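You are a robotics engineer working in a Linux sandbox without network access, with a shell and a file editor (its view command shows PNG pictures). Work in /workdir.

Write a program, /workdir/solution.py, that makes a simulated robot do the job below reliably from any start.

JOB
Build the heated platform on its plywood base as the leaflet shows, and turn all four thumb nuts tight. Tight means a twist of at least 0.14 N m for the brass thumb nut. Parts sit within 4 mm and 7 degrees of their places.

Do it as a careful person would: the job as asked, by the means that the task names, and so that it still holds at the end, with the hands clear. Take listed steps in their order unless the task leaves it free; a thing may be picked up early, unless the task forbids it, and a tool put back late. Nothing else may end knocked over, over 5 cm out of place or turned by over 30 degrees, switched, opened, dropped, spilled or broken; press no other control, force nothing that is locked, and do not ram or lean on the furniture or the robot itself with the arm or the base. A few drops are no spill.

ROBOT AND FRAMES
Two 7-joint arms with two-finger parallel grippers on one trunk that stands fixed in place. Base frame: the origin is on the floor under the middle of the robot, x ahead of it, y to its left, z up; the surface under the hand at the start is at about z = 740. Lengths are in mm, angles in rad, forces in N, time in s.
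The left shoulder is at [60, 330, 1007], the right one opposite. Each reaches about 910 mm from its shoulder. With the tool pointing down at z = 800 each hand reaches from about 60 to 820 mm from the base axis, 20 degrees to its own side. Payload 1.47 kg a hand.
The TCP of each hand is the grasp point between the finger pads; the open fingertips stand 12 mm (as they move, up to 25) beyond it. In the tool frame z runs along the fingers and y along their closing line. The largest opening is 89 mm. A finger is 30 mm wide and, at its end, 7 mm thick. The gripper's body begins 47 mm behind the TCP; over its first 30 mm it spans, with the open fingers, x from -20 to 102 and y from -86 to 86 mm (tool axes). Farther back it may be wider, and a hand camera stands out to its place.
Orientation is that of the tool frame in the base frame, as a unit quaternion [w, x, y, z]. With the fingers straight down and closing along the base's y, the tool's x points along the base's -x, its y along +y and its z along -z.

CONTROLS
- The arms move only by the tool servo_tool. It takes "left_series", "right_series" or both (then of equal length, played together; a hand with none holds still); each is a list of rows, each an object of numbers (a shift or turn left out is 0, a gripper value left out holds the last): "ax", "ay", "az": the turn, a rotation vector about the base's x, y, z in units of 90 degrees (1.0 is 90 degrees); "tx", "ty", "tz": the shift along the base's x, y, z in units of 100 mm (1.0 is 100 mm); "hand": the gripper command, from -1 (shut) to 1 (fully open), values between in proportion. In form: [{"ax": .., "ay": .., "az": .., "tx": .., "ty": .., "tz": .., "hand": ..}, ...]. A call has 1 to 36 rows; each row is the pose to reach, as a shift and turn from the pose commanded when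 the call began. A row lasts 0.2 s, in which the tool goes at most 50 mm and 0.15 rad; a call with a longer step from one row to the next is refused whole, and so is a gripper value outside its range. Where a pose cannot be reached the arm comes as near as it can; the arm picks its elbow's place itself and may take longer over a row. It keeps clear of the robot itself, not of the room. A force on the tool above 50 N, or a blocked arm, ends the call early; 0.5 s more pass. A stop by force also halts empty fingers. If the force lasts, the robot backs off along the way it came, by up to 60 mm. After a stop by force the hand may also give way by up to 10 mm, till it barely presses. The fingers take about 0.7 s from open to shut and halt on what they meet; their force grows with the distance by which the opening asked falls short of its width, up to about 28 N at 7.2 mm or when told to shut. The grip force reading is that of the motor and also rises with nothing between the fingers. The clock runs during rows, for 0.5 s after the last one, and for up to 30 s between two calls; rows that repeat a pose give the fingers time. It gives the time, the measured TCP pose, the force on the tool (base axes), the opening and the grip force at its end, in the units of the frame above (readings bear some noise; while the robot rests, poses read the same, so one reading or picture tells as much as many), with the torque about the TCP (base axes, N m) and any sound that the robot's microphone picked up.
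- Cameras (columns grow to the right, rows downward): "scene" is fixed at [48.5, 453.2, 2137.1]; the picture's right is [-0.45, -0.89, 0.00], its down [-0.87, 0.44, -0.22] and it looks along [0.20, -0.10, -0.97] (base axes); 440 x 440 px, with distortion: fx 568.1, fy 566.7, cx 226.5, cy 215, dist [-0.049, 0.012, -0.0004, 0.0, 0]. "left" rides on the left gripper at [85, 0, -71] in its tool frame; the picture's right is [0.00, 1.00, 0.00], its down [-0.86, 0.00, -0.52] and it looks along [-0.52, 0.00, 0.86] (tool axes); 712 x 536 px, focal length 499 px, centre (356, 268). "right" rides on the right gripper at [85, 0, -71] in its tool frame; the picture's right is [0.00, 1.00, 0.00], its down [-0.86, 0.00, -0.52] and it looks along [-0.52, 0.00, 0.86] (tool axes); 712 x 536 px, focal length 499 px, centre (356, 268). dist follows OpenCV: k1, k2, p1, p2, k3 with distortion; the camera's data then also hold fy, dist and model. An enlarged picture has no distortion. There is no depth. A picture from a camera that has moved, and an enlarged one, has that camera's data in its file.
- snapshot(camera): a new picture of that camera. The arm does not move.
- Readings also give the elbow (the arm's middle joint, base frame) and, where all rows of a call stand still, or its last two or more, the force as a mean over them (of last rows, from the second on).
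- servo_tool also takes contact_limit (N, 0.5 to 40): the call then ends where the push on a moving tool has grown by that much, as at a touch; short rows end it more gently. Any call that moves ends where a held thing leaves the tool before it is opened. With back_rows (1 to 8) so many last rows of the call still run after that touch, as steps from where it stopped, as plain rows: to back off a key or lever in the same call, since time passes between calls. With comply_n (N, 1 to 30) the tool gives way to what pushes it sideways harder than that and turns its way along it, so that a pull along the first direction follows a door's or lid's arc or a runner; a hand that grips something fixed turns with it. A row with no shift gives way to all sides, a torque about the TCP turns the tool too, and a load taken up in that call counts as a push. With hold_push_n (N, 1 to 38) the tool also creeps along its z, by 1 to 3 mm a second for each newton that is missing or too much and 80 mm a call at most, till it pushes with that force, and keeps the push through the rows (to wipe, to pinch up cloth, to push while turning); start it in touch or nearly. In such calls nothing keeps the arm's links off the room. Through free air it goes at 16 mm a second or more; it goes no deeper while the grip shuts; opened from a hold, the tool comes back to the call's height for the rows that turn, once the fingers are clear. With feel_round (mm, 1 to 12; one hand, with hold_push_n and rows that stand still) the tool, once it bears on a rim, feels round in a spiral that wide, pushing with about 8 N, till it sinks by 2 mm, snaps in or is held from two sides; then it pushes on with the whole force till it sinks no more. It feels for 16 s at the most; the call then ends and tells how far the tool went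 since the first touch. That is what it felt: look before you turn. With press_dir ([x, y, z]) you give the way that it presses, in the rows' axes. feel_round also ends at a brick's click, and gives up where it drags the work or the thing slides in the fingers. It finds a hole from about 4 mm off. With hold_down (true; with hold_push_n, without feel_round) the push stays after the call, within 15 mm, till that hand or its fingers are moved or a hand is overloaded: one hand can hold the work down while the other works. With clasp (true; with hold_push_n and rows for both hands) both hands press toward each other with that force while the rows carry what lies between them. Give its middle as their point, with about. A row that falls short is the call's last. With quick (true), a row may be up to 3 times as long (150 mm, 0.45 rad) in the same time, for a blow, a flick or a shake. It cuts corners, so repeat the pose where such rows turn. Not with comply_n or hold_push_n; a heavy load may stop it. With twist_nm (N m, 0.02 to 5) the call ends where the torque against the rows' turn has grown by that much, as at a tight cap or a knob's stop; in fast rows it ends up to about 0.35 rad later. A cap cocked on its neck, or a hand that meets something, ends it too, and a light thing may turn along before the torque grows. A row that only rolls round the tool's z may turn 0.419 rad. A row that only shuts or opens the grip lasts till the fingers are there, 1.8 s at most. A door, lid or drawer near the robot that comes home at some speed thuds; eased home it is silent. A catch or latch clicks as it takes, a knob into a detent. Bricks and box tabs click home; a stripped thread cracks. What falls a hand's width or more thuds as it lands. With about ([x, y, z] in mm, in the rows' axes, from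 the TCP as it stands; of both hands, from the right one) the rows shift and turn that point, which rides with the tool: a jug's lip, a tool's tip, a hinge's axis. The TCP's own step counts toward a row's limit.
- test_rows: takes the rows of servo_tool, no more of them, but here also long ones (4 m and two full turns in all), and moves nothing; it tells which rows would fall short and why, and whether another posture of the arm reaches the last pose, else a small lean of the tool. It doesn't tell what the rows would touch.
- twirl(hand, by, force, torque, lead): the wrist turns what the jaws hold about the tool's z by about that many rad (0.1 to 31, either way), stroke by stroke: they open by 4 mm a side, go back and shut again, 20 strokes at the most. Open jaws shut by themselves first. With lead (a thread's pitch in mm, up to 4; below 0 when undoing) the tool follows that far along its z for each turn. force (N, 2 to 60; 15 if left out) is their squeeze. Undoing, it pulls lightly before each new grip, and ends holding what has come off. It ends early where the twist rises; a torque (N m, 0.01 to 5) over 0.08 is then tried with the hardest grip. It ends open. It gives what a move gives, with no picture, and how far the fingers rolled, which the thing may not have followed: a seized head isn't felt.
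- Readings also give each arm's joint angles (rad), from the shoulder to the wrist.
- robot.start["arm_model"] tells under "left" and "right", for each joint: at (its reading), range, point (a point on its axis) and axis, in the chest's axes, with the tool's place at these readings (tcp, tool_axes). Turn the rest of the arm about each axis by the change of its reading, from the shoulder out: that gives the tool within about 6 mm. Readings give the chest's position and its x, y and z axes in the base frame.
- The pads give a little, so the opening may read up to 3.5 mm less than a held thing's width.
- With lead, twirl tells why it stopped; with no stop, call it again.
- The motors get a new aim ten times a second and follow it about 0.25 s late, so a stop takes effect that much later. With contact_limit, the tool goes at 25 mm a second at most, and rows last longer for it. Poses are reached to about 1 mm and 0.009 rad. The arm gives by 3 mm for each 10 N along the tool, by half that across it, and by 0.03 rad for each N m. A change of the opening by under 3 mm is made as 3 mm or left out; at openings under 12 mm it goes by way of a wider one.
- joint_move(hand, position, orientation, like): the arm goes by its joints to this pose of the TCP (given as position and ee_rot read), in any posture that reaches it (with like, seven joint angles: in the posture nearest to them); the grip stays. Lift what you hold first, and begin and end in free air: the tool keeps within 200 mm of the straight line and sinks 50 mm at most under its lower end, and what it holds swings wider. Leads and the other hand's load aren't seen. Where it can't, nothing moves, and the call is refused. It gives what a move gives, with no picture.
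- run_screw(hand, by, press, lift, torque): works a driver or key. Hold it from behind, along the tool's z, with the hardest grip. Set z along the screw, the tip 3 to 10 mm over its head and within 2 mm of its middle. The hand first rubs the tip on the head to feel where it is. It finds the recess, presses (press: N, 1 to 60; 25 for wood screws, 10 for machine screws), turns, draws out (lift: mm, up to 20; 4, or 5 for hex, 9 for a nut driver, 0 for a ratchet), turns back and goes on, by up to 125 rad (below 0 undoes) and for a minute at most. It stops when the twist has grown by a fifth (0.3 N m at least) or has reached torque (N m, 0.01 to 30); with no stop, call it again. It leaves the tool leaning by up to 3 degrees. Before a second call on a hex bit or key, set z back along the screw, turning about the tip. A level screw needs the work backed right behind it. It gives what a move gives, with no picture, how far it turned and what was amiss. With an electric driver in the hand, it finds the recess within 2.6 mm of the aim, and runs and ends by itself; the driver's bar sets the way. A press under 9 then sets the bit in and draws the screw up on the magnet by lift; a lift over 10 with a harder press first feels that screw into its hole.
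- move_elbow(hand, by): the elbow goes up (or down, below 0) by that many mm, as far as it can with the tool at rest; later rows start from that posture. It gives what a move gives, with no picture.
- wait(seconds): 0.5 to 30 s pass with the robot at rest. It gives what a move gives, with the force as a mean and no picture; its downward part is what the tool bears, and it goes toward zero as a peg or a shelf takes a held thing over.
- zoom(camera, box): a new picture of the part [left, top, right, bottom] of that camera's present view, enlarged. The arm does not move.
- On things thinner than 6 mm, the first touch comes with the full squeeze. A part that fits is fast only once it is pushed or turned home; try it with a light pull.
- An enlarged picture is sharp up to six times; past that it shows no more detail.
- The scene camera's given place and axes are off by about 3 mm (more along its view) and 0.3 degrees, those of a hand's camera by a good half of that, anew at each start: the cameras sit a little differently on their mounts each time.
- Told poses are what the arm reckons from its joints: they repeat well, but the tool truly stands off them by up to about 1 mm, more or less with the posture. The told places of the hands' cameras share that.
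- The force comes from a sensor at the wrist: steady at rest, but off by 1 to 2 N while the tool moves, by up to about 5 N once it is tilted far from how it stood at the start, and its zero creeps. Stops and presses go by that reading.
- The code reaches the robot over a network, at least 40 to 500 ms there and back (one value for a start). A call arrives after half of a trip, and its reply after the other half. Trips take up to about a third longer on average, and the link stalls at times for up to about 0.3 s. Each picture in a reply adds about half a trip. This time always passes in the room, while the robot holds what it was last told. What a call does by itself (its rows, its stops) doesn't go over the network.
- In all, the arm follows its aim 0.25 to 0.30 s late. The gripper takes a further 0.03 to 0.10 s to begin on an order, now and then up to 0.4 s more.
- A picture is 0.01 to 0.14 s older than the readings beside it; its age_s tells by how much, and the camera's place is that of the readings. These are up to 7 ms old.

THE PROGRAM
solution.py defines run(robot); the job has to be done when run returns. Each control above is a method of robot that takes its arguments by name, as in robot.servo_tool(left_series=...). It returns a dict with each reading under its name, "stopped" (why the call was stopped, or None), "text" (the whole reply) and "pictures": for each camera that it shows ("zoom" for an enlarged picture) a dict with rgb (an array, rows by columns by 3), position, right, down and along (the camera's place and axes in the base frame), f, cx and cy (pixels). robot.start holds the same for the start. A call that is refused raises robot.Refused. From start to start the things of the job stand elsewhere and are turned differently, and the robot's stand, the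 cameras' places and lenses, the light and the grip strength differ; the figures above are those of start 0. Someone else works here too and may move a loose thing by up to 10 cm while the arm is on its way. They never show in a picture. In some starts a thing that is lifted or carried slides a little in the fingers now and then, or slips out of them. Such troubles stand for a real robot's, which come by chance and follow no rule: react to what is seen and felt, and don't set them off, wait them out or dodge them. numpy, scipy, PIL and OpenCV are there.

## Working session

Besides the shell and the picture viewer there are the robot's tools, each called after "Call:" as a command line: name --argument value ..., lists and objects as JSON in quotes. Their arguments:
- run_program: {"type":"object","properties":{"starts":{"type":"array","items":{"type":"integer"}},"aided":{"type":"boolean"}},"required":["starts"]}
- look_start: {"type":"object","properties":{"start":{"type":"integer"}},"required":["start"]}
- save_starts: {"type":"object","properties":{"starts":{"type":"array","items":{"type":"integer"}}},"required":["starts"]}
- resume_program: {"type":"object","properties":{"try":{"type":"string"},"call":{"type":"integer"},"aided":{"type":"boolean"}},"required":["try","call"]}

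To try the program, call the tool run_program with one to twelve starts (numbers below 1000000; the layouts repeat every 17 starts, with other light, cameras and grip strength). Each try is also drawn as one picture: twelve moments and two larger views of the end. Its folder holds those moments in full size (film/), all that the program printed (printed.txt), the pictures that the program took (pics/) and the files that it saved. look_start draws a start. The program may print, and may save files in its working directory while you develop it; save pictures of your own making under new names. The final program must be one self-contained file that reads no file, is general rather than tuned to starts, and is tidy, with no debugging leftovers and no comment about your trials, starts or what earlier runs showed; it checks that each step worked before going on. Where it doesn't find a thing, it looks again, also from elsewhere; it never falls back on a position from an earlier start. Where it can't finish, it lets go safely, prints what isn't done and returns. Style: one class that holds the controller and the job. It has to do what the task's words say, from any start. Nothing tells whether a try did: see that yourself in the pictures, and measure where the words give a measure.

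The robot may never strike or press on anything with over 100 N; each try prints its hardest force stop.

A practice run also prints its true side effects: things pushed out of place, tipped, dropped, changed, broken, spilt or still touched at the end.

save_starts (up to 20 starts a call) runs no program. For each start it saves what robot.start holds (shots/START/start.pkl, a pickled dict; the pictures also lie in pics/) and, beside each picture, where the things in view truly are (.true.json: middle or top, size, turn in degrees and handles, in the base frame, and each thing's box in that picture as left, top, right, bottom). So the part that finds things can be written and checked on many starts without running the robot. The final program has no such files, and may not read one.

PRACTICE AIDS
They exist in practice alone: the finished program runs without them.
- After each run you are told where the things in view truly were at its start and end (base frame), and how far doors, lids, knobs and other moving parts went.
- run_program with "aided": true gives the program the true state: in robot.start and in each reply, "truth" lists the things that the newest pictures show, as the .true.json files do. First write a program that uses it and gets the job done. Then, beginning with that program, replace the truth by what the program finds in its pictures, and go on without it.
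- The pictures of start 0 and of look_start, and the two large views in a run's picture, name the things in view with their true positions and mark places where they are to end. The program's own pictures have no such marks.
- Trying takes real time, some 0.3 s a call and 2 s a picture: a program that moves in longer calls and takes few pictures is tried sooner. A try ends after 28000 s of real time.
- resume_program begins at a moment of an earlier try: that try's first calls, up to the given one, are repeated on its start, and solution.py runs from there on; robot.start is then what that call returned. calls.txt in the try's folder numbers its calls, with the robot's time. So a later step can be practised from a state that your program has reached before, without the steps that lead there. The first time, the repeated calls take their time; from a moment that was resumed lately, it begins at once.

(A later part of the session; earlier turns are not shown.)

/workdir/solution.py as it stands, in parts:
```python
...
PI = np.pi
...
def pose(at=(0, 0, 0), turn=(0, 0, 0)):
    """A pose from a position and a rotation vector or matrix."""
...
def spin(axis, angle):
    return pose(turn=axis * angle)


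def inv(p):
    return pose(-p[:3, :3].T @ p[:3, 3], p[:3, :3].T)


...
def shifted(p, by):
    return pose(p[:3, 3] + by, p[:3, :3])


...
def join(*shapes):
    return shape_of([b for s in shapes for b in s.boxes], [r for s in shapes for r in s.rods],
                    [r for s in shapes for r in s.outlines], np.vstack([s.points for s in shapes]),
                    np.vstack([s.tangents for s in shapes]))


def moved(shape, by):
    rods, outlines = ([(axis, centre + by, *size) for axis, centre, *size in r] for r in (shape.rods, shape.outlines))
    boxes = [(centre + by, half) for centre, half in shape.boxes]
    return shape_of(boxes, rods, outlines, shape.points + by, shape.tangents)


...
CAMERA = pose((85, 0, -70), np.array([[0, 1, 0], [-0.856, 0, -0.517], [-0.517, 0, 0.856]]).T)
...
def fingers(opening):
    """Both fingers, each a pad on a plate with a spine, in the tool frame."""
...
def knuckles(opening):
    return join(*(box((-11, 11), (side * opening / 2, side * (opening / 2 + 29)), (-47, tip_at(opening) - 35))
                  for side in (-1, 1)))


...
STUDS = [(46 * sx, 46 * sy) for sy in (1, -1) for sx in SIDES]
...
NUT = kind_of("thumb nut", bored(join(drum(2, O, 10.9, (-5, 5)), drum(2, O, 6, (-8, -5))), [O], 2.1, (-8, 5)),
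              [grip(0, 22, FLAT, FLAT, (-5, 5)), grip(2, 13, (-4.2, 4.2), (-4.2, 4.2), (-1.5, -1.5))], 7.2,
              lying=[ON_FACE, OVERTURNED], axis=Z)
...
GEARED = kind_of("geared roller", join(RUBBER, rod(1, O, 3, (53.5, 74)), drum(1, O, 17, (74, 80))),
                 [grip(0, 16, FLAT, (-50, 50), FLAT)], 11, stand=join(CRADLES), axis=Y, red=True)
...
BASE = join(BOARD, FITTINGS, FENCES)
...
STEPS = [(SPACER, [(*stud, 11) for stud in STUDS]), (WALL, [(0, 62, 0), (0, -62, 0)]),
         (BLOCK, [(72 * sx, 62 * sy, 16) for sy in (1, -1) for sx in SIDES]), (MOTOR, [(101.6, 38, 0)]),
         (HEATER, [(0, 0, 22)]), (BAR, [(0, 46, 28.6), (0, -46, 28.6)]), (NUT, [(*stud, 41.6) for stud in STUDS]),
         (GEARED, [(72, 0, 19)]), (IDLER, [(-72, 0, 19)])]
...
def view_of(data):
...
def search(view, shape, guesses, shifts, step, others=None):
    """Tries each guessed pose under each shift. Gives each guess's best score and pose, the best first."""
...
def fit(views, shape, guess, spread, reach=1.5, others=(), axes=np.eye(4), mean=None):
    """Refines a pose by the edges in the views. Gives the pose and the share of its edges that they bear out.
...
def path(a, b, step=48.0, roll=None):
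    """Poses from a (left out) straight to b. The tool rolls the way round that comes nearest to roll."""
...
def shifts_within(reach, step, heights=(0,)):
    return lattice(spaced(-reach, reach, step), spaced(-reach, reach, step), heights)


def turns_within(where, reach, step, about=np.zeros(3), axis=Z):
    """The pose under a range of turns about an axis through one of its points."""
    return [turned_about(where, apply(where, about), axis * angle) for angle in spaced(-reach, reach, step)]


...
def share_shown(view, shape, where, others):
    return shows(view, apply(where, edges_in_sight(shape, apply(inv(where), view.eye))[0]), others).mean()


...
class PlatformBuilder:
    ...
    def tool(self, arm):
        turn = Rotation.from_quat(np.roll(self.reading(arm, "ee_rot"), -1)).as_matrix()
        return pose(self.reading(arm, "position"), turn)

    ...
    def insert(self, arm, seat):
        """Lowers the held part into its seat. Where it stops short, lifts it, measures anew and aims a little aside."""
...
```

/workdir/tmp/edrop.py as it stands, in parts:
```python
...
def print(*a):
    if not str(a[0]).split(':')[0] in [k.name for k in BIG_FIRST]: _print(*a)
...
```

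```bash
cd /workdir; sed -n 1330,1740p solution.py
```

```text
            tool = shifted(tool, eye - (tool @ CAMERA)[:3, 3])
            joints = posture(arm.chain, tool)
            if joints is not None:
                options.append((self.effort(arm, joints) - 5 * tilt, arm, tool))
        for _, arm, tool in sorted(options, key=lambda option: option[0])[:2]:
            try:
                self.travel(arm, tool, FULL_OPENING)
                return arm
            except self.troubles as trouble:
                print(f"looking: {trouble}")
        return None

    def effort(self, arm, *postures):
        """A cost for going through the postures, for nearing the joints' limits, and for repeating a failed grasp."""
        steps = np.abs(np.diff([self.reading(arm, "joint angles"), *postures], axis=0)).max(1).sum()
        room = np.minimum(postures - arm.chain.limits[0], arm.chain.limits[1] - postures)
        stretch = np.maximum(1.1 - np.array(postures)[:, 3], 0).sum()
        repeats = sum(np.abs(joints - postures[0]).max() < 0.12 for joints in arm.failed)
        return (0.15 * steps + np.maximum(0.5 - room, 0).sum() + stretch + repeats ** 2
                + 0.7 * self.arrived(arm, arm.rest))

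    # ------------------------------------------------------------------------------------------ what lies on the table

    def solids(self, but=None):
        """All that is known to stand on the table, as (shape, pose, margin for hiding things)."""
        fixed = [(MAT, self.mat), (BASE, self.base), (LEAFLET, self.leaflet), *self.stands]
        held = [but] + [arm.held for arm in self.arms]
        parts = [(thing.kind.shape, thing.pose) for thing in self.things if all(thing is not h for h in held)]
        return [(shape, where, -0.7) for shape, where in fixed + parts]

    def solids_near(self, point, reach, but=None):
        return [solid for solid in self.solids(but) if distance(solid[0], apply(inv(solid[1]), [point]))[0] < reach]

    def level_at(self, points):
        """The height of the flat thing that a part would lie on at these places."""
        levels = np.full(len(points), TABLE)
        for shape, where, _ in self.solids():
            if any(shape is flat for flat in (MAT, BASE, WALL.stand, HEATER.shape)):
                centre, half = shape.boxes[0]
                inside = np.all(np.abs(apply(inv(where), points) - centre)[:, :2] < half[:2], 1)
                levels[inside] = apply(where, centre + half * Z)[2]
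        return levels

    def relief(self, kind, where, but=None):
        """A function for the height of what stands round a part: at points, or the least (-1) or most (1) nearby."""
        def cell(points):
            return tuple(np.clip((points - where[:3, 3])[:, :2].T / 2.5 + count + 0.5, 0, 2 * count).astype(int))
        count = int(kind.radius / 2.5) + 25
        heights = self.level_at(where[:3, 3] + shifts_within(2.5 * count, 2.5)).reshape(2 * count + 1, -1)
        for shape, place, *_ in [(FITTINGS, self.base), (FENCES, self.base), *self.solids(but)[3:]]:
            points = apply(place, skin(shape, 2.0))
            np.maximum.at(heights, cell(points), points[:, 2])
        maps = heights, cv2.dilate(heights, None), cv2.erode(heights, None)
        return lambda points, side=0: maps[side][cell(points)]

    def overlap(self, points, but=None):
        """How deep the points reach into anything."""
        near = self.solids_near(points.mean(0), norm(points - points.mean(0), 1).max(), but)
        return max([-distance(shape, apply(inv(where), points)).min() for shape, where, _ in near], default=-9.0)

    def loose(self, kind=None):
        return [thing for thing in self.things if thing.seat is None and (kind is None or thing.kind is kind)]

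    def missing(self, kind):
        return count_of(kind) - sum(thing.kind is kind for thing in self.things)

    def note(self, kind, where, score):
        self.things.append(Record(kind=kind, pose=where, seat=None, score=score, failures=0, drifts=0, moves=0, sunk=0))

    def forget(self, thing, near=None):
        """Drops a part from the map; the search for it will begin where it was, or near a given place."""
        self.things = [other for other in self.things if other is not thing]
        self.last_seen[thing.kind.name], self.hunt_due = thing.pose[:3, 3] if near is None else near, True

    def disbelieve(self, thing):
        """Forgets a part that proved not to be there. A weak reading stays as a ghost, to be taken up less readily."""
        self.ghosts += [(thing.kind, thing.pose)] * int(thing.score < 0.88)
        self.forget(thing)

    def measure_base(self, views, others=()):
        """Finds the base anew, by its own edges and those of the parts on it; it has some play between its fences."""
        seated = [thing for thing in self.things if thing.seat is not None]
        work = join(BASE, *(moved(thing.kind.shape, thing.seat[:3, 3]) for thing in seated))
        level = pose((*self.base[:2, 3], MAT_TOP + 9), Z * np.arctan2(self.base[1, 0], self.base[0, 0]))
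        found = search(views[0], work, turns_within(level, 0.04, 0.02), shifts_within(8, 1), 1, others)
        guess = found[0][1] if found else level
        base, share = fit(views, work, guess, (3, 3, 1, 0.004, 0.004, 0.02), 2, others, mean=level)
        if share < 0.3:
            raise RuntimeError("the base is not where it was")
        for thing in seated:
            thing.pose = base @ inv(self.base) @ thing.pose
        self.base = base

    # ------------------------------------------------------------------------------------------------- finding parts

    def survey(self):
        """Calibrates both hand cameras, and maps the mat, the leaflet, the base and the parts."""
        self.find_layout()
        views = []
        for arm, stations in zip(self.arms[::-1], (STATIONS[:1], STATIONS[1:])):
            own = [self.look(arm) for y in stations if self.look_down([arm], (10, y, 330), (PI / 2, -PI / 2))]
            if not own:
                self.grip(arm, FULL_OPENING)
                own = [self.look(arm)]
            arm.camera, arm.gains = true_camera(own), true_gains(own, self.mat)
            views += [seen_from(view, view.tool @ arm.camera, arm.gains) for view in own]
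        self.map_out(views)

    def find_layout(self):
        """Finds the mat and the leaflet in the scene camera's picture, if need be with the arms out of its way."""
        view = view_of(self.robot.start["pictures"]["scene"])
        self.mat, share = find_mat(view)
        if share < 0.25:
            for arm in self.arms:
                self.move(arm, arm.rest)
            view = view_of(self.call("snapshot", camera="scene")["pictures"]["scene"])
            self.mat, share = find_mat(view)
        if share < 0.1:
            raise RuntimeError("the mat is not in sight")
        self.leaflet = find_leaflet(view, self.mat)

    def locate_base(self, views):
        """Finds the plywood base in the views or, failing that, in new ones from other sides."""
        for heading in (0, PI / 2, PI, -PI / 2):
            fits = [fit(views, BASE, find_base(view, self.mat), (5, 5, *LEVEL, 0.05), 6) for view in views
                    if shows(view, self.mat[None, :3, 3])[0]]
            self.base, share = max(fits, key=lambda f: f[1], default=(None, 0))
            if share > 0.4:
                return
            arm = self.look_down(self.arms, (0, 0, 330), [heading], True)
            views = [self.look(arm)] if arm else []
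        raise RuntimeError("the plywood base is not in sight")

    def map_out(self, views):
        """Refines the mat and the leaflet, and finds the base and the parts: first those that lie as is usual."""
        self.mat, _ = fit(views, MAT, self.mat, (10, 10, *LEVEL, 0.03), 16)
        self.leaflet, _ = fit(views, LEAFLET, self.leaflet, (8, 8, *LEVEL, 0.03), 12)
        self.locate_base(views)
        for view in views:
            view.screens.append((box((-95, 122), (-76, 90), (0, 0.1)), self.base, 0))
        self.find_parts(views, 0.68, [kind for kind in BIG_FIRST if kind.stand], 1)
        for least, ways in ((0.76, 1), (0.8, 9), (0.7, 9)):
            self.find_parts(views, least, [kind for kind in BIG_FIRST if not kind.stand], ways)

    def explained(self):
        """The solids that account for what a picture shows in their place. A lost wall may stand on an empty stand."""
        fixed = [(FITTINGS, self.base), (FENCES, self.base), (CUT_FACES, self.base), (LEAFLET_ROOM, self.leaflet)]
        return fixed + [solid for solid in self.solids()[3:] if solid[0] is not WALL.stand or not self.missing(WALL)]

    def patches(self, view):
        """Masks of what is unexplained in a view, the biggest first."""
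        solids = self.explained()
        found = strange_patches(view, solids, self.base, self.mat)
        for heater in (thing.pose for thing in self.things if thing.kind is HEATER):
            above = [solid for solid in solids[4:] if solid[1][2, 3] > heater[2, 3] + 2]
            found += patches_on_heater(view, heater, above)
        return sorted(found, key=np.sum, reverse=True)

    def find_parts(self, views, least, kinds=BIG_FIRST, ways=9, thorough=False):
        """Looks in the views for the parts whose place isn't known, the big ones first."""
        for kind in kinds:
            while self.missing(kind) and self.find_some(kind, views, least, ways_to_rest(kind)[:ways], thorough):
                pass

    def readings_in(self, view, kind, ways, thorough):
        patches, found = self.patches(view), []
        if thorough and kind.big:
            patches = merged(view, patches, 0.3 * kind.radius)
            view = muted(view, self.explained(), [(MAT, self.mat), (BOARD, self.base), *self.stands])
        for patch in patches:
            place = on_plane(view, np.argwhere(patch).mean(0)[::-1], MAT_TOP)
            others = self.solids_near(place, kind.radius * (1 + thorough) + 50)
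            found += readings_of(view, patch, kind, ways, self.level_at, others)
        return found

    def find_some(self, kind, views, least, ways, thorough):
        """Notes the parts of a kind that are at least so like it. If thorough, they may lean or lie across things."""
        rough = [r for view in views for r in self.readings_in(view, kind, ways, thorough)]
        fine, wanted = [], self.missing(kind)
        for r in leading(rough, 10 + 8 * wanted):
            sure = [f for f in fine if f.score > 0.88 and self.has_room(kind, f.pose)]
            if (len(sure) < wanted and all(gap(f.pose, r.pose)[0] > 14 for f in sure)
                    and any(likeness(r, kind, r.pose @ turn, 1) for turn in [np.eye(4), *kind.doubles])):
                found = settle([r.view], kind, r.shape, r.pose, r.reach, r.others)
                if not right_colour(r.view, kind, found[0], r.others):
                    found = best_double(r.view, kind, found, r.others)
                r.pose, r.score = found[0], likeness(r, kind, *found)
                fine.append(r)
        if thorough and not any(f.score > 0.85 and self.has_room(kind, f.pose) for f in fine):
            for f in leading(fine, 3):
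                where, share = settle_leaning(f.view, kind, f.pose, f.others, self.relief(kind, f.pose))
                fine.append(Record(pose=where, shape=kind.shape, score=likeness(f, kind, where, share)))
        for f in sorted(fine, key=lambda f: -f.score):
            ghosts = sum(k is kind and coincide(kind, where, f.pose) for k, where in self.ghosts)
            if f.score > least + 0.15 * ghosts and self.missing(kind) and self.has_room(kind, f.pose):
                self.note(kind, f.pose, f.score)
                if f.shape is not kind.shape and sum(shape is kind.stand for shape, _ in self.stands) < count_of(kind):
                    self.stands.append((kind.stand, f.pose))
        return self.missing(kind) < wanted

    def known(self, kind, where):
        return any(coincide(kind, thing.pose, where) for thing in self.things if thing.kind is kind)

    def has_room(self, kind, where):
        home = any(shape is kind.stand and gap(place, where)[0] < 5 for shape, place in self.stands)
        return not self.known(kind, where) and (home or self.overlap(apply(where, kind.points[::2])) < 2.5)

    def check_things(self, view):
        """Forgets the loose parts that the view shows to be no longer where they were."""
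        for thing in self.loose():
            kind, others = thing.kind, self.solids_near(thing.pose[:3, 3], thing.kind.radius + 50, thing)
            if share_shown(view, kind.shape, thing.pose, others) > 0.8:
                where, share = settle([view], kind, kind.shape, thing.pose, 3, others)
                if share < 0.5 or not right_colour(view, kind, where, others):
                    self.forget(thing)

    def check_seat(self, view, kind, seat):
        """A lost part may have ended up in its seat."""
        goal = self.base @ seat
        others = self.solids_near(goal[:3, 3], kind.radius + 60)
        if self.missing(kind) and share_shown(view, kind.shape, goal, others) > 0.35:
            where, share = fit([view], kind.shape, goal, SEATED, 3, others)
            if share > 0.82 and right_colour(view, kind, where, others) and not self.known(kind, where):
                self.note(kind, where, share)

    def search_view(self, arm, least, kind, seat):
        """Takes a view and, for small parts, an enlarged one of each unexplained patch. Gives the patches' places."""
        view, places = self.look(arm), []
        self.check_things(view)
        self.check_seat(view, kind, seat)
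        self.find_parts([view], 0.8)
        self.find_parts([view], least, [k for k in BIG_FIRST if k.big], thorough=True)
        small = [k for k in BIG_FIRST if not k.big]
        for patch in self.patches(view)[:4]:
            spot = on_plane(view, cv2.convexHull(cv2.findNonZero(patch))[:, 0], MAT_TOP)
            places.append((spot.min(0) + spot.max(0)) / 2)
            if any(map(self.missing, small)):
                close = self.look(arm, np.vstack([spot + by for by in shifts_within(25, 50)]))
                self.find_parts([close], least, small, thorough=True)
        return places

    def hunt(self, kind, seat):
        """Looks for the missing parts: where they were last, along the mat, and over each patch that is unexplained.

        While none of this kind is known, it goes on from other sides and asks for less likeness.
        """
        def lost():
            return [k.name for k in BIG_FIRST if self.missing(k)]
        def search_from(place, centred):
            arm = self.look_down(self.arms, place, headings, centred)
            return self.search_view(arm, near if centred else far, kind, seat) if arm else []
        first = [apply(inv(self.mat), self.last_seen[name]) for name in lost() if name in self.last_seen]
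        tour = [(np.clip(x, -170, 170), y, 300) for x, y, _ in first]
        tour += [(10, y, 330) for y in sorted(STATIONS, key=lambda y: abs(y - first[0][1]) if first else 0)]
        enough = len(tour)
        tour += [(x, y, 330) for x in (130, -110) for y in (*STATIONS, -400, 470)]
        for far, near, headings in ((0.68, 0.64, (PI / 2, -PI / 2)), (0.6, 0.5, (0, PI, PI / 4, -PI / 4))):
            visited = []
            for k, place in enumerate(tour):
                if not lost() or self.loose(kind) and k >= enough:
                    break
                for spot in search_from(place, k < len(first))[:2]:
                    if lost() and all(norm(spot - other) > 40 for other in visited):
                        visited.append(spot)
                        search_from(apply(inv(self.mat), spot) + 270 * Z, True)
            enough = 0
        self.hunt_due = False

    # ------------------------------------------------------------------------------------------------------ planning

    def crowd(self, kind, where, margin, but):
        """What a hand on a part in this pose has to keep clear of."""
        centre, reach = apply(where, kind.middle), kind.radius + 45
        floor = centre + np.vstack([shifts_within(reach, 3), shifts_within(300, 15)])
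        floor[:, 2] = self.level_at(floor)
        points = np.vstack([apply(self.mat, MAT.points), apply(self.base, BOARD.points),
                            *(apply(place, skin(shape, 2.0)) for shape, place, *_ in
                              [(FITTINGS, self.base), (FENCES, self.base), *self.solids(but)[3:]])])
        points = np.vstack([points[norm((points - centre)[:, :2], 1) < reach + 15], points[::9]])
        leaflet = apply(self.leaflet, skin(LEAFLET, 7.0))
        margins = np.repeat([1.2, margin, margin + 6], [len(floor), len(points), len(leaflet)])
        points = np.vstack([floor, points, leaflet])
        near = norm(points - centre, 1) < 380
        return Record(points=points[near], margins=margins[near])

    def free_spots(self, thing, arms, span):
        """Clear places on the mat that the arms reach well, for a part that stretches by span to either side."""
        def room_at(points):
            rim = (MAT_HALF + 15 - np.abs(apply(inv(self.mat), points)[:, :2])).min(1)
            gaps = [distance(shape, apply(inv(where), points + 4 * Z)) for shape, where, _ in self.solids()[1:]]
            return np.min([rim, *gaps], 0)
        spots = apply(self.mat, lattice(*(spaced(-h, h, 15) for h in MAT_HALF - 25), [0]))
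        count = int(np.ceil(norm(span) / 20))
        room = np.min([room_at(spots + span * k / max(count, 1)) for k in range(-count, count + 1)], 0)
        room -= max(thing.kind.radius - norm(span), 12)
        costs = norm(spots - thing.pose[:3, 3], 1) / 500 + np.maximum(45 - room, 0) / 15
        for reach in (norm((spots - arm.chain.points[0])[:, :2], 1) for arm in arms):
            costs += np.maximum(np.abs(reach - 470) - 130, 0) / 25
        costs += np.where(room < 8, np.inf, min(thing.moves, 4) * self.dice.random(len(spots)))
        for _ in range(3):
            if np.isfinite(costs.min()):
                spot = spots[costs.argmin()]
                yield Record(at=spot, cost=costs.min(), crowd=self.crowd(thing.kind, pose(spot), 5.0, thing))
                costs[norm(spots - spot, 1) < 70] = np.inf

    def ways_to_set_down(self, thing, arm):
        """Places and poses, no farther from upright than now, that this arm and the ones to follow reach.

        The more often a part has been moved, the more chance has a say, so that it does not go to and fro.
        """
        kind, goals, spots = thing.kind, [], {}
        nearer = min(self.arms, key=lambda a: norm(a.chain.points[0] - self.base[:3, 3]))
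        arms = self.arms if kind.slat else [arm, nearer]
        for rest in kind.rests[kind is WALL:] + kind.leaning:
            turns, on_axis = np.arccos(rest[2, 2]) / (PI / 2) * (kind.axis is not Y), stands_on_axis(kind, rest)
            half = np.ptp(apply(rest, kind.points), axis=0)[:2] / 2
            span = AXES[half.argmax()] * np.ptp(half) * kind.big
            for k in range(0 if turns > quarter_turns(kind, thing.pose) + 0.1 else 1 if on_axis else 8):
                heading, key = spin(Z, k * PI / 4), k % 4 * span.any()
                if key not in spots:
                    spots[key] = list(self.free_spots(thing, arms, apply(heading, span)))
                for spot in spots[key]:
                    poses = equals(kind, pose(spot.at) @ heading @ on_floor(kind, rest))
                    cost = spot.cost + 12 * turns + min(thing.moves, 4) * self.dice.random()
                    goals += [Record(pose=where, crowd=spot.crowd, cost=cost)
                              for where in poses[::12 if kind.axis is Z and not on_axis else 1]]
        return goals

    def plan_handover(self, kind, picks, goals, play):
        """A grasp that lifts a slat from its side and holds it out, half upright, for the other hand's grasp."""
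        found = []
        for (giver, taker), heading in itertools.product(itertools.permutations(self.arms), (0, 0.5, -0.5)):
            where = pose(HANDOVER, Z * heading) @ spin(X, -np.sign(taker.chain.points[0][1]) * PI / 4)
            alone = Record(pose=where, crowd=Record(points=np.zeros((0, 3)), margins=np.zeros(0)), cost=0)
            take = best_grasp(kind, [alone], goals, 0.6, (16, play[1]), [taker], self.effort)
            if take and take.cost < 7:
                hand = skin(join(fingers(take.openings[0]), knuckles(take.openings[0]), WRIST), 4.0)
                crowd = Record(points=apply(where @ take.tool, hand), margins=np.full(len(hand), 10.0))
                offers = [Record(pose=p, crowd=crowd, cost=take.cost) for p in equals(kind, where)]
                give = best_grasp(kind, picks, offers, STEEPEST, play, [giver], self.effort)
                if give:
                    give.then = take
                    found.append(give)
        return min(found, key=lambda g: g.cost, default=None)

    def plan(self, thing, seat):
        """A grasp that takes a part to its seat or, with seat None, to a better place and way to lie."""
        kind, upright = thing.kind, quarter_turns(thing.kind, thing.pose) == 0
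        if seat is not None and not upright and not kind.slat:
            return None
        for margins, play in (((3.0, 1.5), (10, 6)), ((1.2, 0.4), (6, 4))):
            crowd = self.crowd(kind, thing.pose, margins[0], thing)
            picks = [Record(pose=where, crowd=crowd, cost=0) for where in spun(kind, thing.pose)]
            if seat is None:
                grasps = [best_grasp(kind, picks, self.ways_to_set_down(thing, arm), STEEPEST, play, [arm], self.effort)
                          for arm in self.arms]
                grasp = min(filter(None, grasps), key=lambda g: g.cost, default=None)
            else:
                crowd = self.crowd(kind, self.base @ seat, margins[1], thing)
                goals = [Record(pose=where, crowd=crowd, cost=0) for where in equals(kind, self.base @ seat)]
                grasp = (best_grasp(kind, picks, goals, 0.6, play, self.arms, self.effort) if upright
                         else self.plan_handover(kind, picks, goals, play))
            if grasp:
                return grasp
        return None

    def plan_push(self, thing):
        """An arm, and the two ends of a level stroke by which its shut fingers push a part into free room."""
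        points, crowd = apply(thing.pose, thing.kind.points), self.crowd(thing.kind, thing.pose, 1.5, thing)
        tall, options = KDTree(crowd.points[crowd.points[:, 2] > points[:, 2].min() + 3, :2]), []
        for k in range(24):
            frame = pose(apply(thing.pose, thing.kind.middle), Z * k * PI / 12) @ DOWN
            ahead = apply(inv(frame), points)
            ahead = ahead[np.abs(ahead[:, 1]) < 7]
            stroke = ahead[:, 0].min() - 20 + spaced(0, PUSH + 4, 3)
            depth = hand_room(apply(inv(frame), crowd.points), crowd.margins, 0, 0, stroke).min()
            bite = depth + tip_at(0) - ahead[ahead[:, 0] < stroke[0] + 28, 2].min()
            room = np.minimum(tall.query((points + frame[:3, 0] * PUSH * np.array([[[0.5]], [[1]]]))[..., :2])[0], 20)
            ends = [frame @ pose((x, 0, depth - max(bite - 10, 0))) for x in stroke[[0, -1]]]
            for arm in self.arms if bite > 2 else ():
                postures = [working_posture(arm.chain, end) for end in ends]
                if all(p is not None for p in postures):
                    options.append((self.effort(arm, *postures) - room.mean() - room.min(1).mean() / 2, arm, *ends))
        if not options:
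            self.forget(thing)
            raise RuntimeError("it is out of reach")
        return min(options, key=lambda option: option[0])[1:]

    def lies_under(self, thing, by, grow):
        """Whether the part, shifted so, would have another part over it."""
        points = apply(shifted(thing.pose, by), thing.kind.points[::2])
        return any(hides(other.kind.shape, apply(inv(other.pose), points[0] + 9999 * Z), apply(inv(other.pose), points),
                         grow).any() for other in self.loose() if other is not thing)

    def way_out(self, thing, tool, width):
        """The shortest level shift that brings a part, with the hand on it, out from under the other parts."""
        if not self.lies_under(thing, 0, -2):
            return None
        body, hand = apply(thing.pose, thing.kind.points), apply(tool, skin(fingers(width), 4.0))
        body = body[np.abs(body[:, 2] - body[:, 2].mean()) < 0.3 * np.ptp(body[:, 2])]
        ways = [unit(apply(spin(Z, k * PI / 18), thing.pose[:3, 0]) * [1, 1, 0]) for k in range(36)]
        for length in range(4, 140, 4):
            ways = [way for way in ways if self.overlap(np.vstack([body, hand]) + way * length, thing) < -0.5]
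            for way in ways:
                if not self.lies_under(thing, way * length, 4):
                    return way * length
        return None

    # ------------------------------------------------------------------------------------------------------ handling

    def approach(self, arm, thing, tool, opening):
```

```bash
cd /workdir; sed -n 1740,2110p solution.py
```

```text
    def approach(self, arm, thing, tool, opening):
        """Stands back from a tool pose at a part and looks at it closely. Gives whether it lies much as was thought."""
        before = thing.pose
        self.travel(arm, tool @ pose(-STANDOFF * Z), opening)
        self.inspect(arm, thing)
        shift, turn = gap(before, thing.pose)
        thing.drifts = 0 if shift < 4 and turn < 0.2 else thing.drifts + 1
        if thing.drifts > 2:
            self.disbelieve(thing)
            raise RuntimeError("it cannot be made out")
        return not thing.drifts

    def push(self, thing):
        """Pushes a part to where it can be grasped."""
        arm, start, end = self.plan_push(thing)
        if self.approach(arm, thing, start, 0):
            self.forget(thing, thing.pose[:3, 3] + (end - start)[:3, 3])
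            arm.failed.append(posture(arm.chain, start))
            self.reach_in(arm, start)
            self.move(arm, end, step=5, contact_limit=8)
            self.back_off(arm)

    def pick(self, thing, grasp):
        """Takes a part. Gives False, with the hand still empty, if a close look calls for another grasp."""
        arm, before = grasp.arm, thing.pose
        if not self.approach(arm, thing, grasp.pose @ grasp.tool, grasp.openings[0]):
            return False
        tool, empty = thing.pose @ inv(before) @ grasp.pose @ grasp.tool, self.reading(arm, "force")[2]
        slide = self.way_out(thing, tool, grasp.width)
        self.take(thing, grasp, tool)
        if slide is not None:
            self.move(arm, shifted(arm.aim, slide + 0.3 * Z), step=5, contact_limit=10)
        arm.origin = arm.aim
        stopped = self.move(arm, shifted(arm.aim, 8 * Z), step=5, contact_limit=15)
        if stopped or self.reading(arm, "force")[2] < empty - 3:
            self.move(arm, arm.origin, step=2.4, contact_limit=10)
            self.release(arm, grasp.openings[0])
            raise RuntimeError("it is caught on something")
        return True

    def take(self, thing, grasp, tool):
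        """Goes in to the tool's pose and shuts the fingers on the part."""
        arm = grasp.arm
        self.reach_in(arm, tool)
        miss = (inv(self.tool(arm)) @ tool)[:3, 3]
        self.grip(arm, 0)
        if not max(2, grasp.width - 4.5) < self.opening(arm) < grasp.width + 1.5:
            if self.opening(arm) < 2 and all(other.held is not thing for other in self.arms):
                self.disbelieve(thing)
            self.grip(arm, grasp.openings[0])
            self.back_off(arm)
            raise RuntimeError("the fingers did not close on it")
        arm.held = thing
        arm.hold = arm.first_hold = pose(miss * [1, 0, 1]) @ inv(grasp.tool)

    def hand_over(self, giver, grasp):
        """Has the other hand take the part that one hand holds out."""
        arm, thing = grasp.arm, giver.held
        where = aligned(thing.kind, grasp.pose, self.measure(giver, False))
        if gap(where, grasp.pose)[1] > 0.35:
            raise RuntimeError("it has turned too far in the fingers")
        self.travel(arm, where @ grasp.tool @ pose(-3 * STANDOFF * Z), grasp.openings[0])
        if self.move(arm, where @ grasp.tool @ pose(-STANDOFF * Z), step=20):
            raise RuntimeError("the hands cannot come together")
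        others = [(shape(round(self.opening(giver))), self.tool(giver), 1) for shape in (fingers, knuckles)]
        where, _ = fit([self.look(arm)], thing.kind.shape, where, (1.5, 1.5, 1, 0.01, 0.005, 0.01), 3, others, where)
        self.take(thing, grasp, where @ grasp.tool)
        giver.held, arm.origin = None, pose(giver.origin[:3, 3] + 12 * Z, upright(arm.aim))
        self.grip(giver, self.opening(giver) + 16)
        self.move(giver, giver.aim @ pose(-3 * STANDOFF * Z), step=25)

    def reach_in(self, arm, tool):
        if self.move(arm, tool @ pose(-0.8 * STANDOFF * Z), tool, step=5, contact_limit=7):
            self.back_off(arm)
            raise RuntimeError("the fingers met something on the way in")

    def back_off(self, arm):
        self.move(arm, arm.aim @ pose(-STANDOFF * Z), step=14)

    def close_look(self, arm, kind, where):
        corners = kind.middle + (extent_of(kind.shape) - kind.middle) * (1 + 8 / kind.radius)
        return self.look(arm, apply(where, corners))

    def examine(self, view, thing, others):
        """The likeliest pose of a part that is about where it was, lying in any way, and its share of the edges."""
        def ranked(fits):
            return sorted(fits, key=lambda f: -f[1])

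        def possible(fits):
            return [f for f in fits if self.overlap(apply(f[0], kind.points[::2]), thing) < 2.5]
        kind = thing.kind
        found = ranked([fit([view], kind.shape, thing.pose, LYING, 2, others),
                        settle([view], kind, kind.shape, thing.pose, 4, others)])[0]
        fits = [found]
        if found[1] < 0.85 or quarter_turns(kind, found[0]):
            patch = cover(view, [(kind.shape, found[0])])
            readings = readings_of(view, patch, kind, ways_to_rest(kind, False), self.level_at, others)
            rivals = possible(settle([view], kind, kind.shape, r.pose, r.reach, others) for r in readings)
            fits = ranked(fits + [(where, share - 0.04) for where, share in rivals])
            found = best_double(view, kind, fits[0], others)
        if found[1] < 0.75:
            fits = possible(settle_leaning(view, kind, p, others, self.relief(kind, p, thing)) for p, _ in fits[:3])
            found = ranked([found, *fits])[0]
        return found

    def inspect(self, arm, thing):
        """Measures a part that is not held from close by. Forgets it if it isn't there."""
        kind, others = thing.kind, self.solids_near(thing.pose[:3, 3], thing.kind.radius + 60, thing)
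        view = self.close_look(arm, kind, thing.pose)
        where, share = self.examine(view, thing, others)
        near = norm(apply(where, kind.middle) - apply(thing.pose, kind.middle)) < 8
        if share < (0.47 if near and right_colour(view, kind, where, others) else 0.7):
            self.disbelieve(thing)
            raise RuntimeError("it is not where it was")
        thing.pose = where

    def measure_hold(self, arm, views):
        """Finds how the held part sits in the fingers; it may have slid or turned between them.

        A wall that is held by its faces shows only its edge, so its depth and tilt are left as they are.
        """
        def shown(where):
            return share_shown(views[-1], kind.shape, where, ()) ** 0.3
        kind, tool = arm.held.kind, views[0].tool
        free = 0.03 if kind is WALL and abs(arm.hold[1, 1]) > 0.9 else 1
        pivot = apply(inv(arm.hold), 16 * Z)
        guesses = turns_within(tool @ arm.hold, 0.4 * free, max(1 / kind.radius, 0.025), pivot, tool[:3, 1])
        shifts = lattice(spaced(-12, 12, 0.75), [0], spaced(-12 * free, 12 * free, 0.75)) @ tool[:3, :3].T
        found = search(views[-1], kind.shape, guesses, shifts, 0.75, ())
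        guesses = [tool @ arm.hold] + [where for _, where in sorted(found, key=lambda f: -f[0] * shown(f[1]))[:3]]
        spread = (3, 0.3, 3 * free, 0.006, 0.1 * free, 0.006)
        fits = [fit(views, kind.shape, guess, spread, axes=tool) for guess in guesses]
        where, share = max((fits[0][0], fits[0][1] + 0.04), *fits[1:], key=lambda f: f[1] * shown(f[0]))
        if share < 0.4:
            raise RuntimeError("it does not sit in the fingers as it should")
        first = tool @ arm.first_hold
        near, near_share = fit(views, kind.shape, where, (0.5, 0.3, 0.5, 0.006, 0.02, 0.006), axes=tool, mean=first)
        if gap(near, first)[0] < 1.4 and gap(near, first)[1] < 0.04 and near_share > 0.75 * share:
            arm.hold = inv(tool) @ near
        else:
            arm.hold = arm.first_hold = inv(tool) @ where

    def measure(self, arm, with_base):
        """Measures the held part and, in the same pictures, the base. Gives the part's pose."""
        kind = arm.held.kind
        views = [self.look(arm)] if with_base or kind.big else []
        if not kind.big:
            views.append(self.close_look(arm, kind, self.tool(arm) @ arm.hold))
        self.check_load(arm, arm.aim)
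        self.measure_hold(arm, views)
        where = views[0].tool @ arm.hold
        if with_base:
            self.measure_base(views[:1], [(kind.shape, where, 0.7)])
        return where

    def line_up(self, arm, goal, entry, on_base):
        """Brings the held part just above a goal, given on the base or the table. Gives the tool's pose at the goal."""
        for _ in range(3):
            where = self.measure(arm, on_base)
            tool = aligned(arm.held.kind, where, self.base @ goal if on_base else goal) @ inv(arm.hold)
            hover = shifted(tool, Z * (entry + 5))
            shift, turn = gap(arm.aim, hover)
            if turn > 0.5:
                raise RuntimeError("it has turned too far in the fingers")
            if self.move(arm, shifted(hover, Z * max(0, (arm.aim - hover)[2, 3])), hover, step=5, contact_limit=8):
                raise RuntimeError("it met something on the way down")
            self.trim_aim(arm)
            if shift < 20 and turn < 0.08:
                break
        return tool

    def lower(self, arm, tool, force):
        """Goes gently down to just past a pose, or to a touch. Gives how far above that pose the tool stands."""
        self.move(arm, shifted(tool, -1.5 * Z), step=2.4, contact_limit=force)
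        return (self.tool(arm) - tool)[2, 3]

    def release(self, arm, opening):
        thing, arm.held = arm.held, None
        thing.pose = self.tool(arm) @ arm.hold
        self.grip(arm, opening)
        self.back_off(arm)

    def set_down(self, grasp):
        arm = grasp.arm
        self.lower(arm, self.line_up(arm, grasp.goal, 0, False), 3)
        thing = arm.held
        thing.moves += 1
        self.release(arm, grasp.openings[1])
        self.inspect(arm, thing)

    def fits(self, kind, where, seat):
        """Whether all of a part lies close to where it belongs."""
        goal = aligned(kind, where, self.base @ seat)
        miss = apply(where, kind.points) - apply(goal, kind.points)
        return max(norm(miss[:, :2], 1).max(), np.abs(miss[:, 2]).max()) < 3.3 and gap(where, goal)[1] < 0.11

    def review(self, arm, thing, seat):
        """Measures a part that should be in or near a seat."""
        kind, goal = thing.kind, aligned(thing.kind, thing.pose, self.base @ seat)
        others = self.solids_near(goal[:3, 3], kind.radius + 60, thing)
        where, share = fit([self.close_look(arm, kind, goal)], kind.shape, goal, SEATED, 3, others)
        if share > 0.65:
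            thing.pose = where
        else:
            self.inspect(arm, thing)

    def sound(self, arm, seat):
        """Feels how far down a held wall reaches, by a touch on the board beside its slots."""
        hold = arm.hold
        tool = self.line_up(arm, shifted(seat, (0, 7.5 * np.sign(seat[1, 3]), WALL.entry)), 12, True)
        sunk = self.lower(arm, tool, 3)
        arm.hold = arm.first_hold = inv(tool) @ shifted(tool @ hold, -sunk * Z)
        self.move(arm, shifted(arm.aim, 6 * Z), step=5)

    def insert(self, arm, seat):
        """Lowers the held part into its seat. Where it stops short, lifts it, measures anew and aims a little aside."""
        kind = arm.held.kind
        for aside in (0, 0, X, -X, Y, -Y):
            if kind is WALL:
                self.sound(arm, seat)
            tool = self.line_up(arm, shifted(seat, 0.8 * aside), kind.entry, True)
            if self.lower(arm, tool, 4) < min(3.3, kind.entry / 2) and self.fits(kind, self.measure(arm, True), seat):
                return
            self.move(arm, shifted(arm.aim, Z * (kind.entry + 7 - (arm.aim - tool)[2, 3])), step=5, contact_limit=12)
            self.trim_aim(arm)
        raise RuntimeError("it does not go in")

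    def twirl(self, arm, nut, by):
        """Centres the open fingers on a nut and turns it by an angle or to a stop. Gives whether the twist rose."""
        self.move(arm, pose(nut.pose[:3, 3] + NUT_DEPTH * Z, upright(arm.aim)), step=5, width=32, contact_limit=7)
        reply = self.call("twirl", hand=arm.side, by=float(by), torque=TWIST, lead=float(np.sign(by) * PITCH))
        self.take_aim(arm)
        sunk = np.clip(nut.sunk + np.sign(by) * abs(reply["fingers rolled"]) * PITCH / (2 * PI), 0, THREAD)
        nut.pose, nut.sunk = shifted(nut.pose, (nut.sunk - sunk) * Z), sunk
        return "rose to the torque" in (reply["stopped"] or "")

    def tighten(self, nut):
        """Turns a nut that stands on its stud down till it is tight.

        A twist that rises before the nut is down is tried again, and a nut that jams high up is undone.
        """
        arm = min(self.arms, key=lambda a: gap(a.aim, nut.pose)[0])
        self.travel(arm, pose(nut.pose[:3, 3] + (NUT_DEPTH + STANDOFF) * Z, upright(arm.aim)), 32)
        self.measure_base([self.look(arm)])
        self.review(arm, nut, inv(self.base) @ nut.pose)
        if norm((nut.pose - self.base @ nut.seat)[:2, 3]) > 5:
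            nut.seat = None
            raise RuntimeError("it has come off its stud")
        self.reach_in(arm, pose(nut.pose[:3, 3] + NUT_DEPTH * Z, upright(arm.aim)))
        tight = any(self.twirl(arm, nut, 13.5) and (nut.sunk > THREAD - 0.4 or self.twirl(arm, nut, 13.5))
                    for _ in range(5))
        jammed = tight and nut.sunk < THREAD - 2
        if jammed:
            self.twirl(arm, nut, -nut.sunk / PITCH * 2 * PI - 2)
        self.grip(arm, 32)
        self.back_off(arm)
        if jammed or not tight:
            raise RuntimeError("it jammed on the thread" if jammed else "it did not get tight")

    def let_go(self, arm):
        """Puts whatever the hand still holds back where it came from, by touch."""
        thing = arm.held
        self.move(arm, self.raised(arm, arm.aim), step=5, contact_limit=25)
        self.travel(arm, shifted(arm.origin, 30 * Z))
        self.lower(arm, shifted(arm.origin, -15 * Z), 3)
        self.release(arm, min(self.opening(arm) + 8, FULL_OPENING))
        self.forget(thing)

    # ------------------------------------------------------------------------------------------------------ the steps

    def choose(self, kind, seat):
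        """A loose part, a grasp for it if there is one, and whether that leads straight to the seat.

        A part that lies on the base comes first.
        """
        things = sorted(self.loose(kind), key=lambda t: (t.failures, gap(t.pose, self.base @ seat)[0]))
        astray = [t for t in things if distance(BOARD, apply(inv(self.base), [t.pose[:3, 3]]) * (1 - Z)) < 1]
        for group in (astray, things):
            for goal, thing in itertools.product((seat, None), group):
                grasp = self.plan(thing, goal) if thing.failures < 4 else None
                if grasp:
                    return thing, grasp, goal is not None
        return things[0], None, False

    def fetch(self, kind, seat):
        """Takes one part into the seat, or one move nearer to it."""
        thing, first, direct = self.choose(kind, seat)
        if first is None:
            return self.push(thing)
        grasp = first.then or first
        arm = grasp.arm
        try:
            if not self.pick(thing, first):
                return
            if first.then:
                self.travel(first.arm, first.goal @ first.tool)
                self.hand_over(first.arm, grasp)
            self.travel(arm, self.raised(arm, grasp.goal @ grasp.tool))
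            if not direct:
                return self.set_down(grasp)
            self.insert(arm, seat)
            self.release(arm, grasp.openings[1])
            self.review(arm, thing, seat)
            if not self.fits(kind, thing.pose, seat):
                raise RuntimeError("it did not stay in its seat")
        except self.troubles:
            thing.failures += 1
            first.arm.failed.append(first.joints)
            raise

    def advance(self, kind, seat):
        """One attempt at a seat; a nut goes as far as the start of its thread. Gives False if no part is found."""
        def arrivals():
            return [thing for thing in self.loose(kind) if self.fits(kind, thing.pose, goal)]
        goal = shifted(seat, THREAD * (kind is NUT) * Z)
        if self.hunt_due or not self.loose(kind):
            self.hunt(kind, goal)
        if not self.loose(kind):
            return False
        if not arrivals():
            self.fetch(kind, goal)
        for thing in arrivals()[:1]:
            thing.seat = seat
        return True

    def install(self, kind, seat):
        """Works at one seat till it is filled. Gives whether that came about."""
        for _ in range(ATTEMPTS):
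            try:
                for arm in self.arms:
                    if arm.held:
                        self.let_go(arm)
                part = next((thing for thing in self.things if thing.seat is seat), None)
                if part:
                    if kind is NUT:
                        self.tighten(part)
                    return True
                if not self.advance(kind, seat):
                    print(f"{kind.name}: it is nowhere to be seen")
                    break
            except self.troubles as trouble:
                print(f"{kind.name}: {trouble}")
        return False

    def withdraw(self):
        """Sets down anything that is still held, and takes both hands out of the way."""
        for arm in self.arms:
            try:
                if arm.held:
                    self.let_go(arm)
                if self.leaflet is not None:
                    self.park(arm)
            except self.troubles as trouble:
                print(f"withdrawing: {trouble}")

    def build(self):
        steps = [(kind, pose(seat)) for kind, seats in STEPS for seat in seats]
        try:
            self.survey()
            while steps and self.install(*steps[0]):
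                steps.pop(0)
        except self.troubles as trouble:
            print(f"survey: {trouble}")
        self.withdraw()
        print("Not fitted: " + ", ".join(kind.name for kind, _ in steps) if steps else "The platform is built.")


def run(robot):
    PlatformBuilder(robot).build()
```

```bash
cd /workdir; ls runs/024_start205/pics | wc -l; ls runs/024_start205/pics | tail -12; ls runs/024_start205/film; tail -30 runs/024_start205/calls.txt | tr '\n' ';'; du -sh runs; df -h /workdir | tail -1
```

```text
294
446_zoom.json
446_zoom.png
448_zoom.json
448_zoom.png
453_left.json
453_left.png
455_left.json
455_left.png
458_left.json
458_left.png
461_zoom.json
461_zoom.png
00_0s.png
01_49s.png
02_90s.png
03_118s.png
04_169s.png
05_214s.png
06_301s.png
07_374s.png
08_604s.png
09_786s.png
10_1174s.png
11_1238s.png
384 1180.8 s zoom;385 1183.5 s servo_tool;386 1184.5 s servo_tool;387 1185.6 s servo_tool;388 1187.4 s servo_tool;389 1187.5 s snapshot;390 1192.8 s servo_tool;391 1192.9 s snapshot;392 1196.7 s servo_tool;393 1199.0 s servo_tool;394 1199.1 s snapshot;395 1202.6 s servo_tool;396 1203.9 s servo_tool;397 1204.0 s zoom;398 1209.9 s servo_tool;399 1209.9 s zoom;400 1212.7 s servo_tool;401 1213.7 s servo_tool;402 1214.7 s servo_tool;403 1216.8 s servo_tool;404 1216.8 s snapshot;405 1222.3 s servo_tool;406 1222.3 s snapshot;407 1226.3 s servo_tool;408 1228.6 s servo_tool;409 1228.7 s snapshot;410 1232.7 s servo_tool;411 1234.7 s servo_tool;412 1234.8 s zoom;413 1237.5 s servo_tool;6.6G	runs
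/dev/vda        252G  8.5G   73G  11% /
```

View /workdir/runs/024_start205/pics/453_left.png

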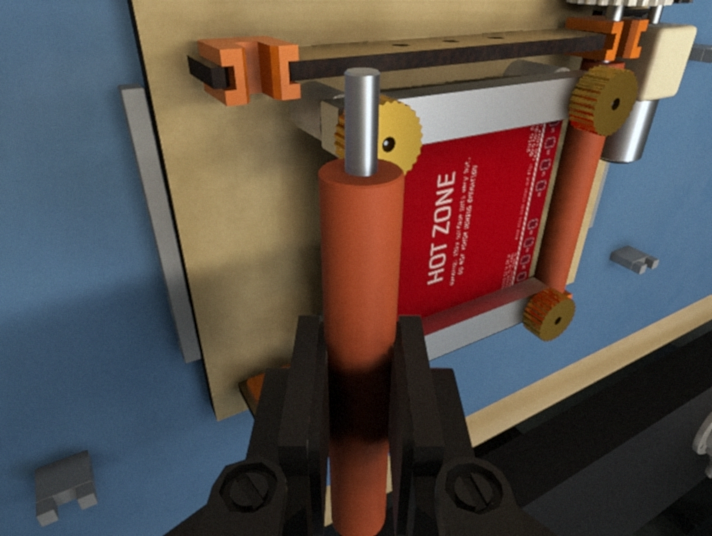

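```bash
cd /workdir; cat runs/024_start205/pics/453_left.json; echo; cat tmp/t45.py | head -50
```

```text
{"position": [608.9, 369.4, 912.3], "right": [-0.0044, -0.8677, 0.497], "down": [-0.8543, 0.2616, 0.4491], "along": [-0.5198, -0.4227, -0.7425], "f": 498.6, "cx": 356.0, "cy": 268.0, "age_s": 0.112}
from lib import *
import re
NAMES={k.name:k for k in BIG_FIRST}
def replay(run,n,kind):
    v=rv(run,n); b=restore(v.state); b.close_look=lambda *a:v
    c=[t for t in b.things if t.kind is kind]
    th=min(c,key=lambda t:norm(project(v,apply(t.pose,kind.middle))-v.size/2)+gap(t.pose,v.tool)[0]*3); before=th.pose
    try: b.inspect(b.arms[0],th)
    except RuntimeError as e: return v,b,th,before,None
    return v,b,th,before,th.pose
if __name__=='__main__':
  for run in sys.argv[1:]:
    cnt=0; t0=time.time()
    for l in open(f'/workdir/runs/{run}/log.txt'):
        m=re.match(r'\[(\d+) \d+s\]   inspect ([a-z ]+) \[(.*?)\] r\[(.*?)\]',l)
        if not m: continue
        n=int(m[1]); kind=NAMES[m[2]]; old=pose(np.fromstring(m[3],sep=' '),np.radians(np.fromstring(m[4],sep=' ')))
        v,b,th,before,new=replay(run,n,kind); cnt+=1
        if new is None: print(run,n,kind.name,'gone', 'old same' if gap(old,before)[0]<0.02 else 'OLD FOUND'); continue
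        d=gap(aligned(kind,old,new),old)
        if d[0]>0.7 or d[1]>0.04: print(run,n,kind.name,'old',fp(old),'new',fp(new),np.round(d,2))
    print(run,cnt,'%.0fs'%(time.time()-t0))
```

```bash
cd /workdir/tmp; cat > t50.py <<'EOF'
"""nut heights and true end offsets from a clean run's last pictures"""
import sys, json, glob, os, re
sys.path.insert(0,'/workdir')
from solution import *
from PIL import Image
def load(p):
    d=json.load(open(p[:-4]+'.json')); d['rgb']=np.array(Image.open(p).convert('RGB')); return view_of(d)
for run,bx,by in zip(sys.argv[1::3],sys.argv[2::3],sys.argv[3::3]):
    pics=sorted(glob.glob(f'/workdir/runs/{run}/pics/*_left.png')+glob.glob(f'/workdir/runs/{run}/pics/*_right.png'))[-6:]
    work=join(BASE,*(moved(k.shape,np.array(s,float)) for k,ss in STEPS[:6] for s in ss))
    res={k:[] for k in range(4)}
    for p in pics:
        v=load(p); tool=v.camera@inv(CAMERA); v.screens=[(fingers(16),tool,2),(knuckles(16),tool,2)]
        base=pose((float(bx),float(by),759),-Z*PI/2)
        oth=[(GEARED.shape,tool@pose((0,0,14))@spin(Z,PI/2),3),(GEARED.shape,tool@pose((0,0,14))@spin(Z,-PI/2),3)]
        f=search(v,work,turns_within(base,0.03,0.01),shifts_within(5,1,(-2,0,2)),1,oth)
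        if not f: continue
        b,share=fit([v],work,f[0][1],(3,3,3,0.01,0.01,0.02),2,oth)
        if share<0.45: continue
        for k,s in enumerate(STUDS):
            g=b@pose((*s,41.6))
            if share_shown(v,NUT.shape,g,oth)<0.6: continue
            c=[fit([v],NUT.shape,shifted(g,dz*Z),(0.2,0.2,2,0.003,0.003,0.003),1.5,oth) for dz in (0,2,4)]
            w,sh=max(c,key=lambda c:c[1])
            if sh>0.5: res[k].append(round(float((inv(b)@w)[2,3]-41.6),1))
    print(run,'nut height over the tight position, mm:',res)
EOF
OMP_NUM_THREADS=1 timeout 300 python3 t50.py 024_start205 523 253 024_start206 422 204 024_start209 572 303 024_start211 522 403
```

```text
024_start205 nut height over the tight position, mm: {0: [0.7, -0.1, -0.0], 1: [0.1, -0.1, -0.1], 2: [0.3], 3: [0.1, 0.2, -0.0]}
024_start206 nut height over the tight position, mm: {0: [0.0, -0.1, -0.2], 1: [0.2], 2: [0.3], 3: [-0.5, -0.6, 0.2, 0.0, -0.1]}
024_start209 nut height over the tight position, mm: {0: [-0.5, -0.3], 1: [0.4, 0.2, -0.2], 2: [0.3], 3: [-0.2, 0.2, -0.0]}
024_start211 nut height over the tight position, mm: {0: [-0.2, 0.1], 1: [-0.6, -0.5, -0.0], 2: [0.0], 3: [0.4, 0.3, 0.1]}
```

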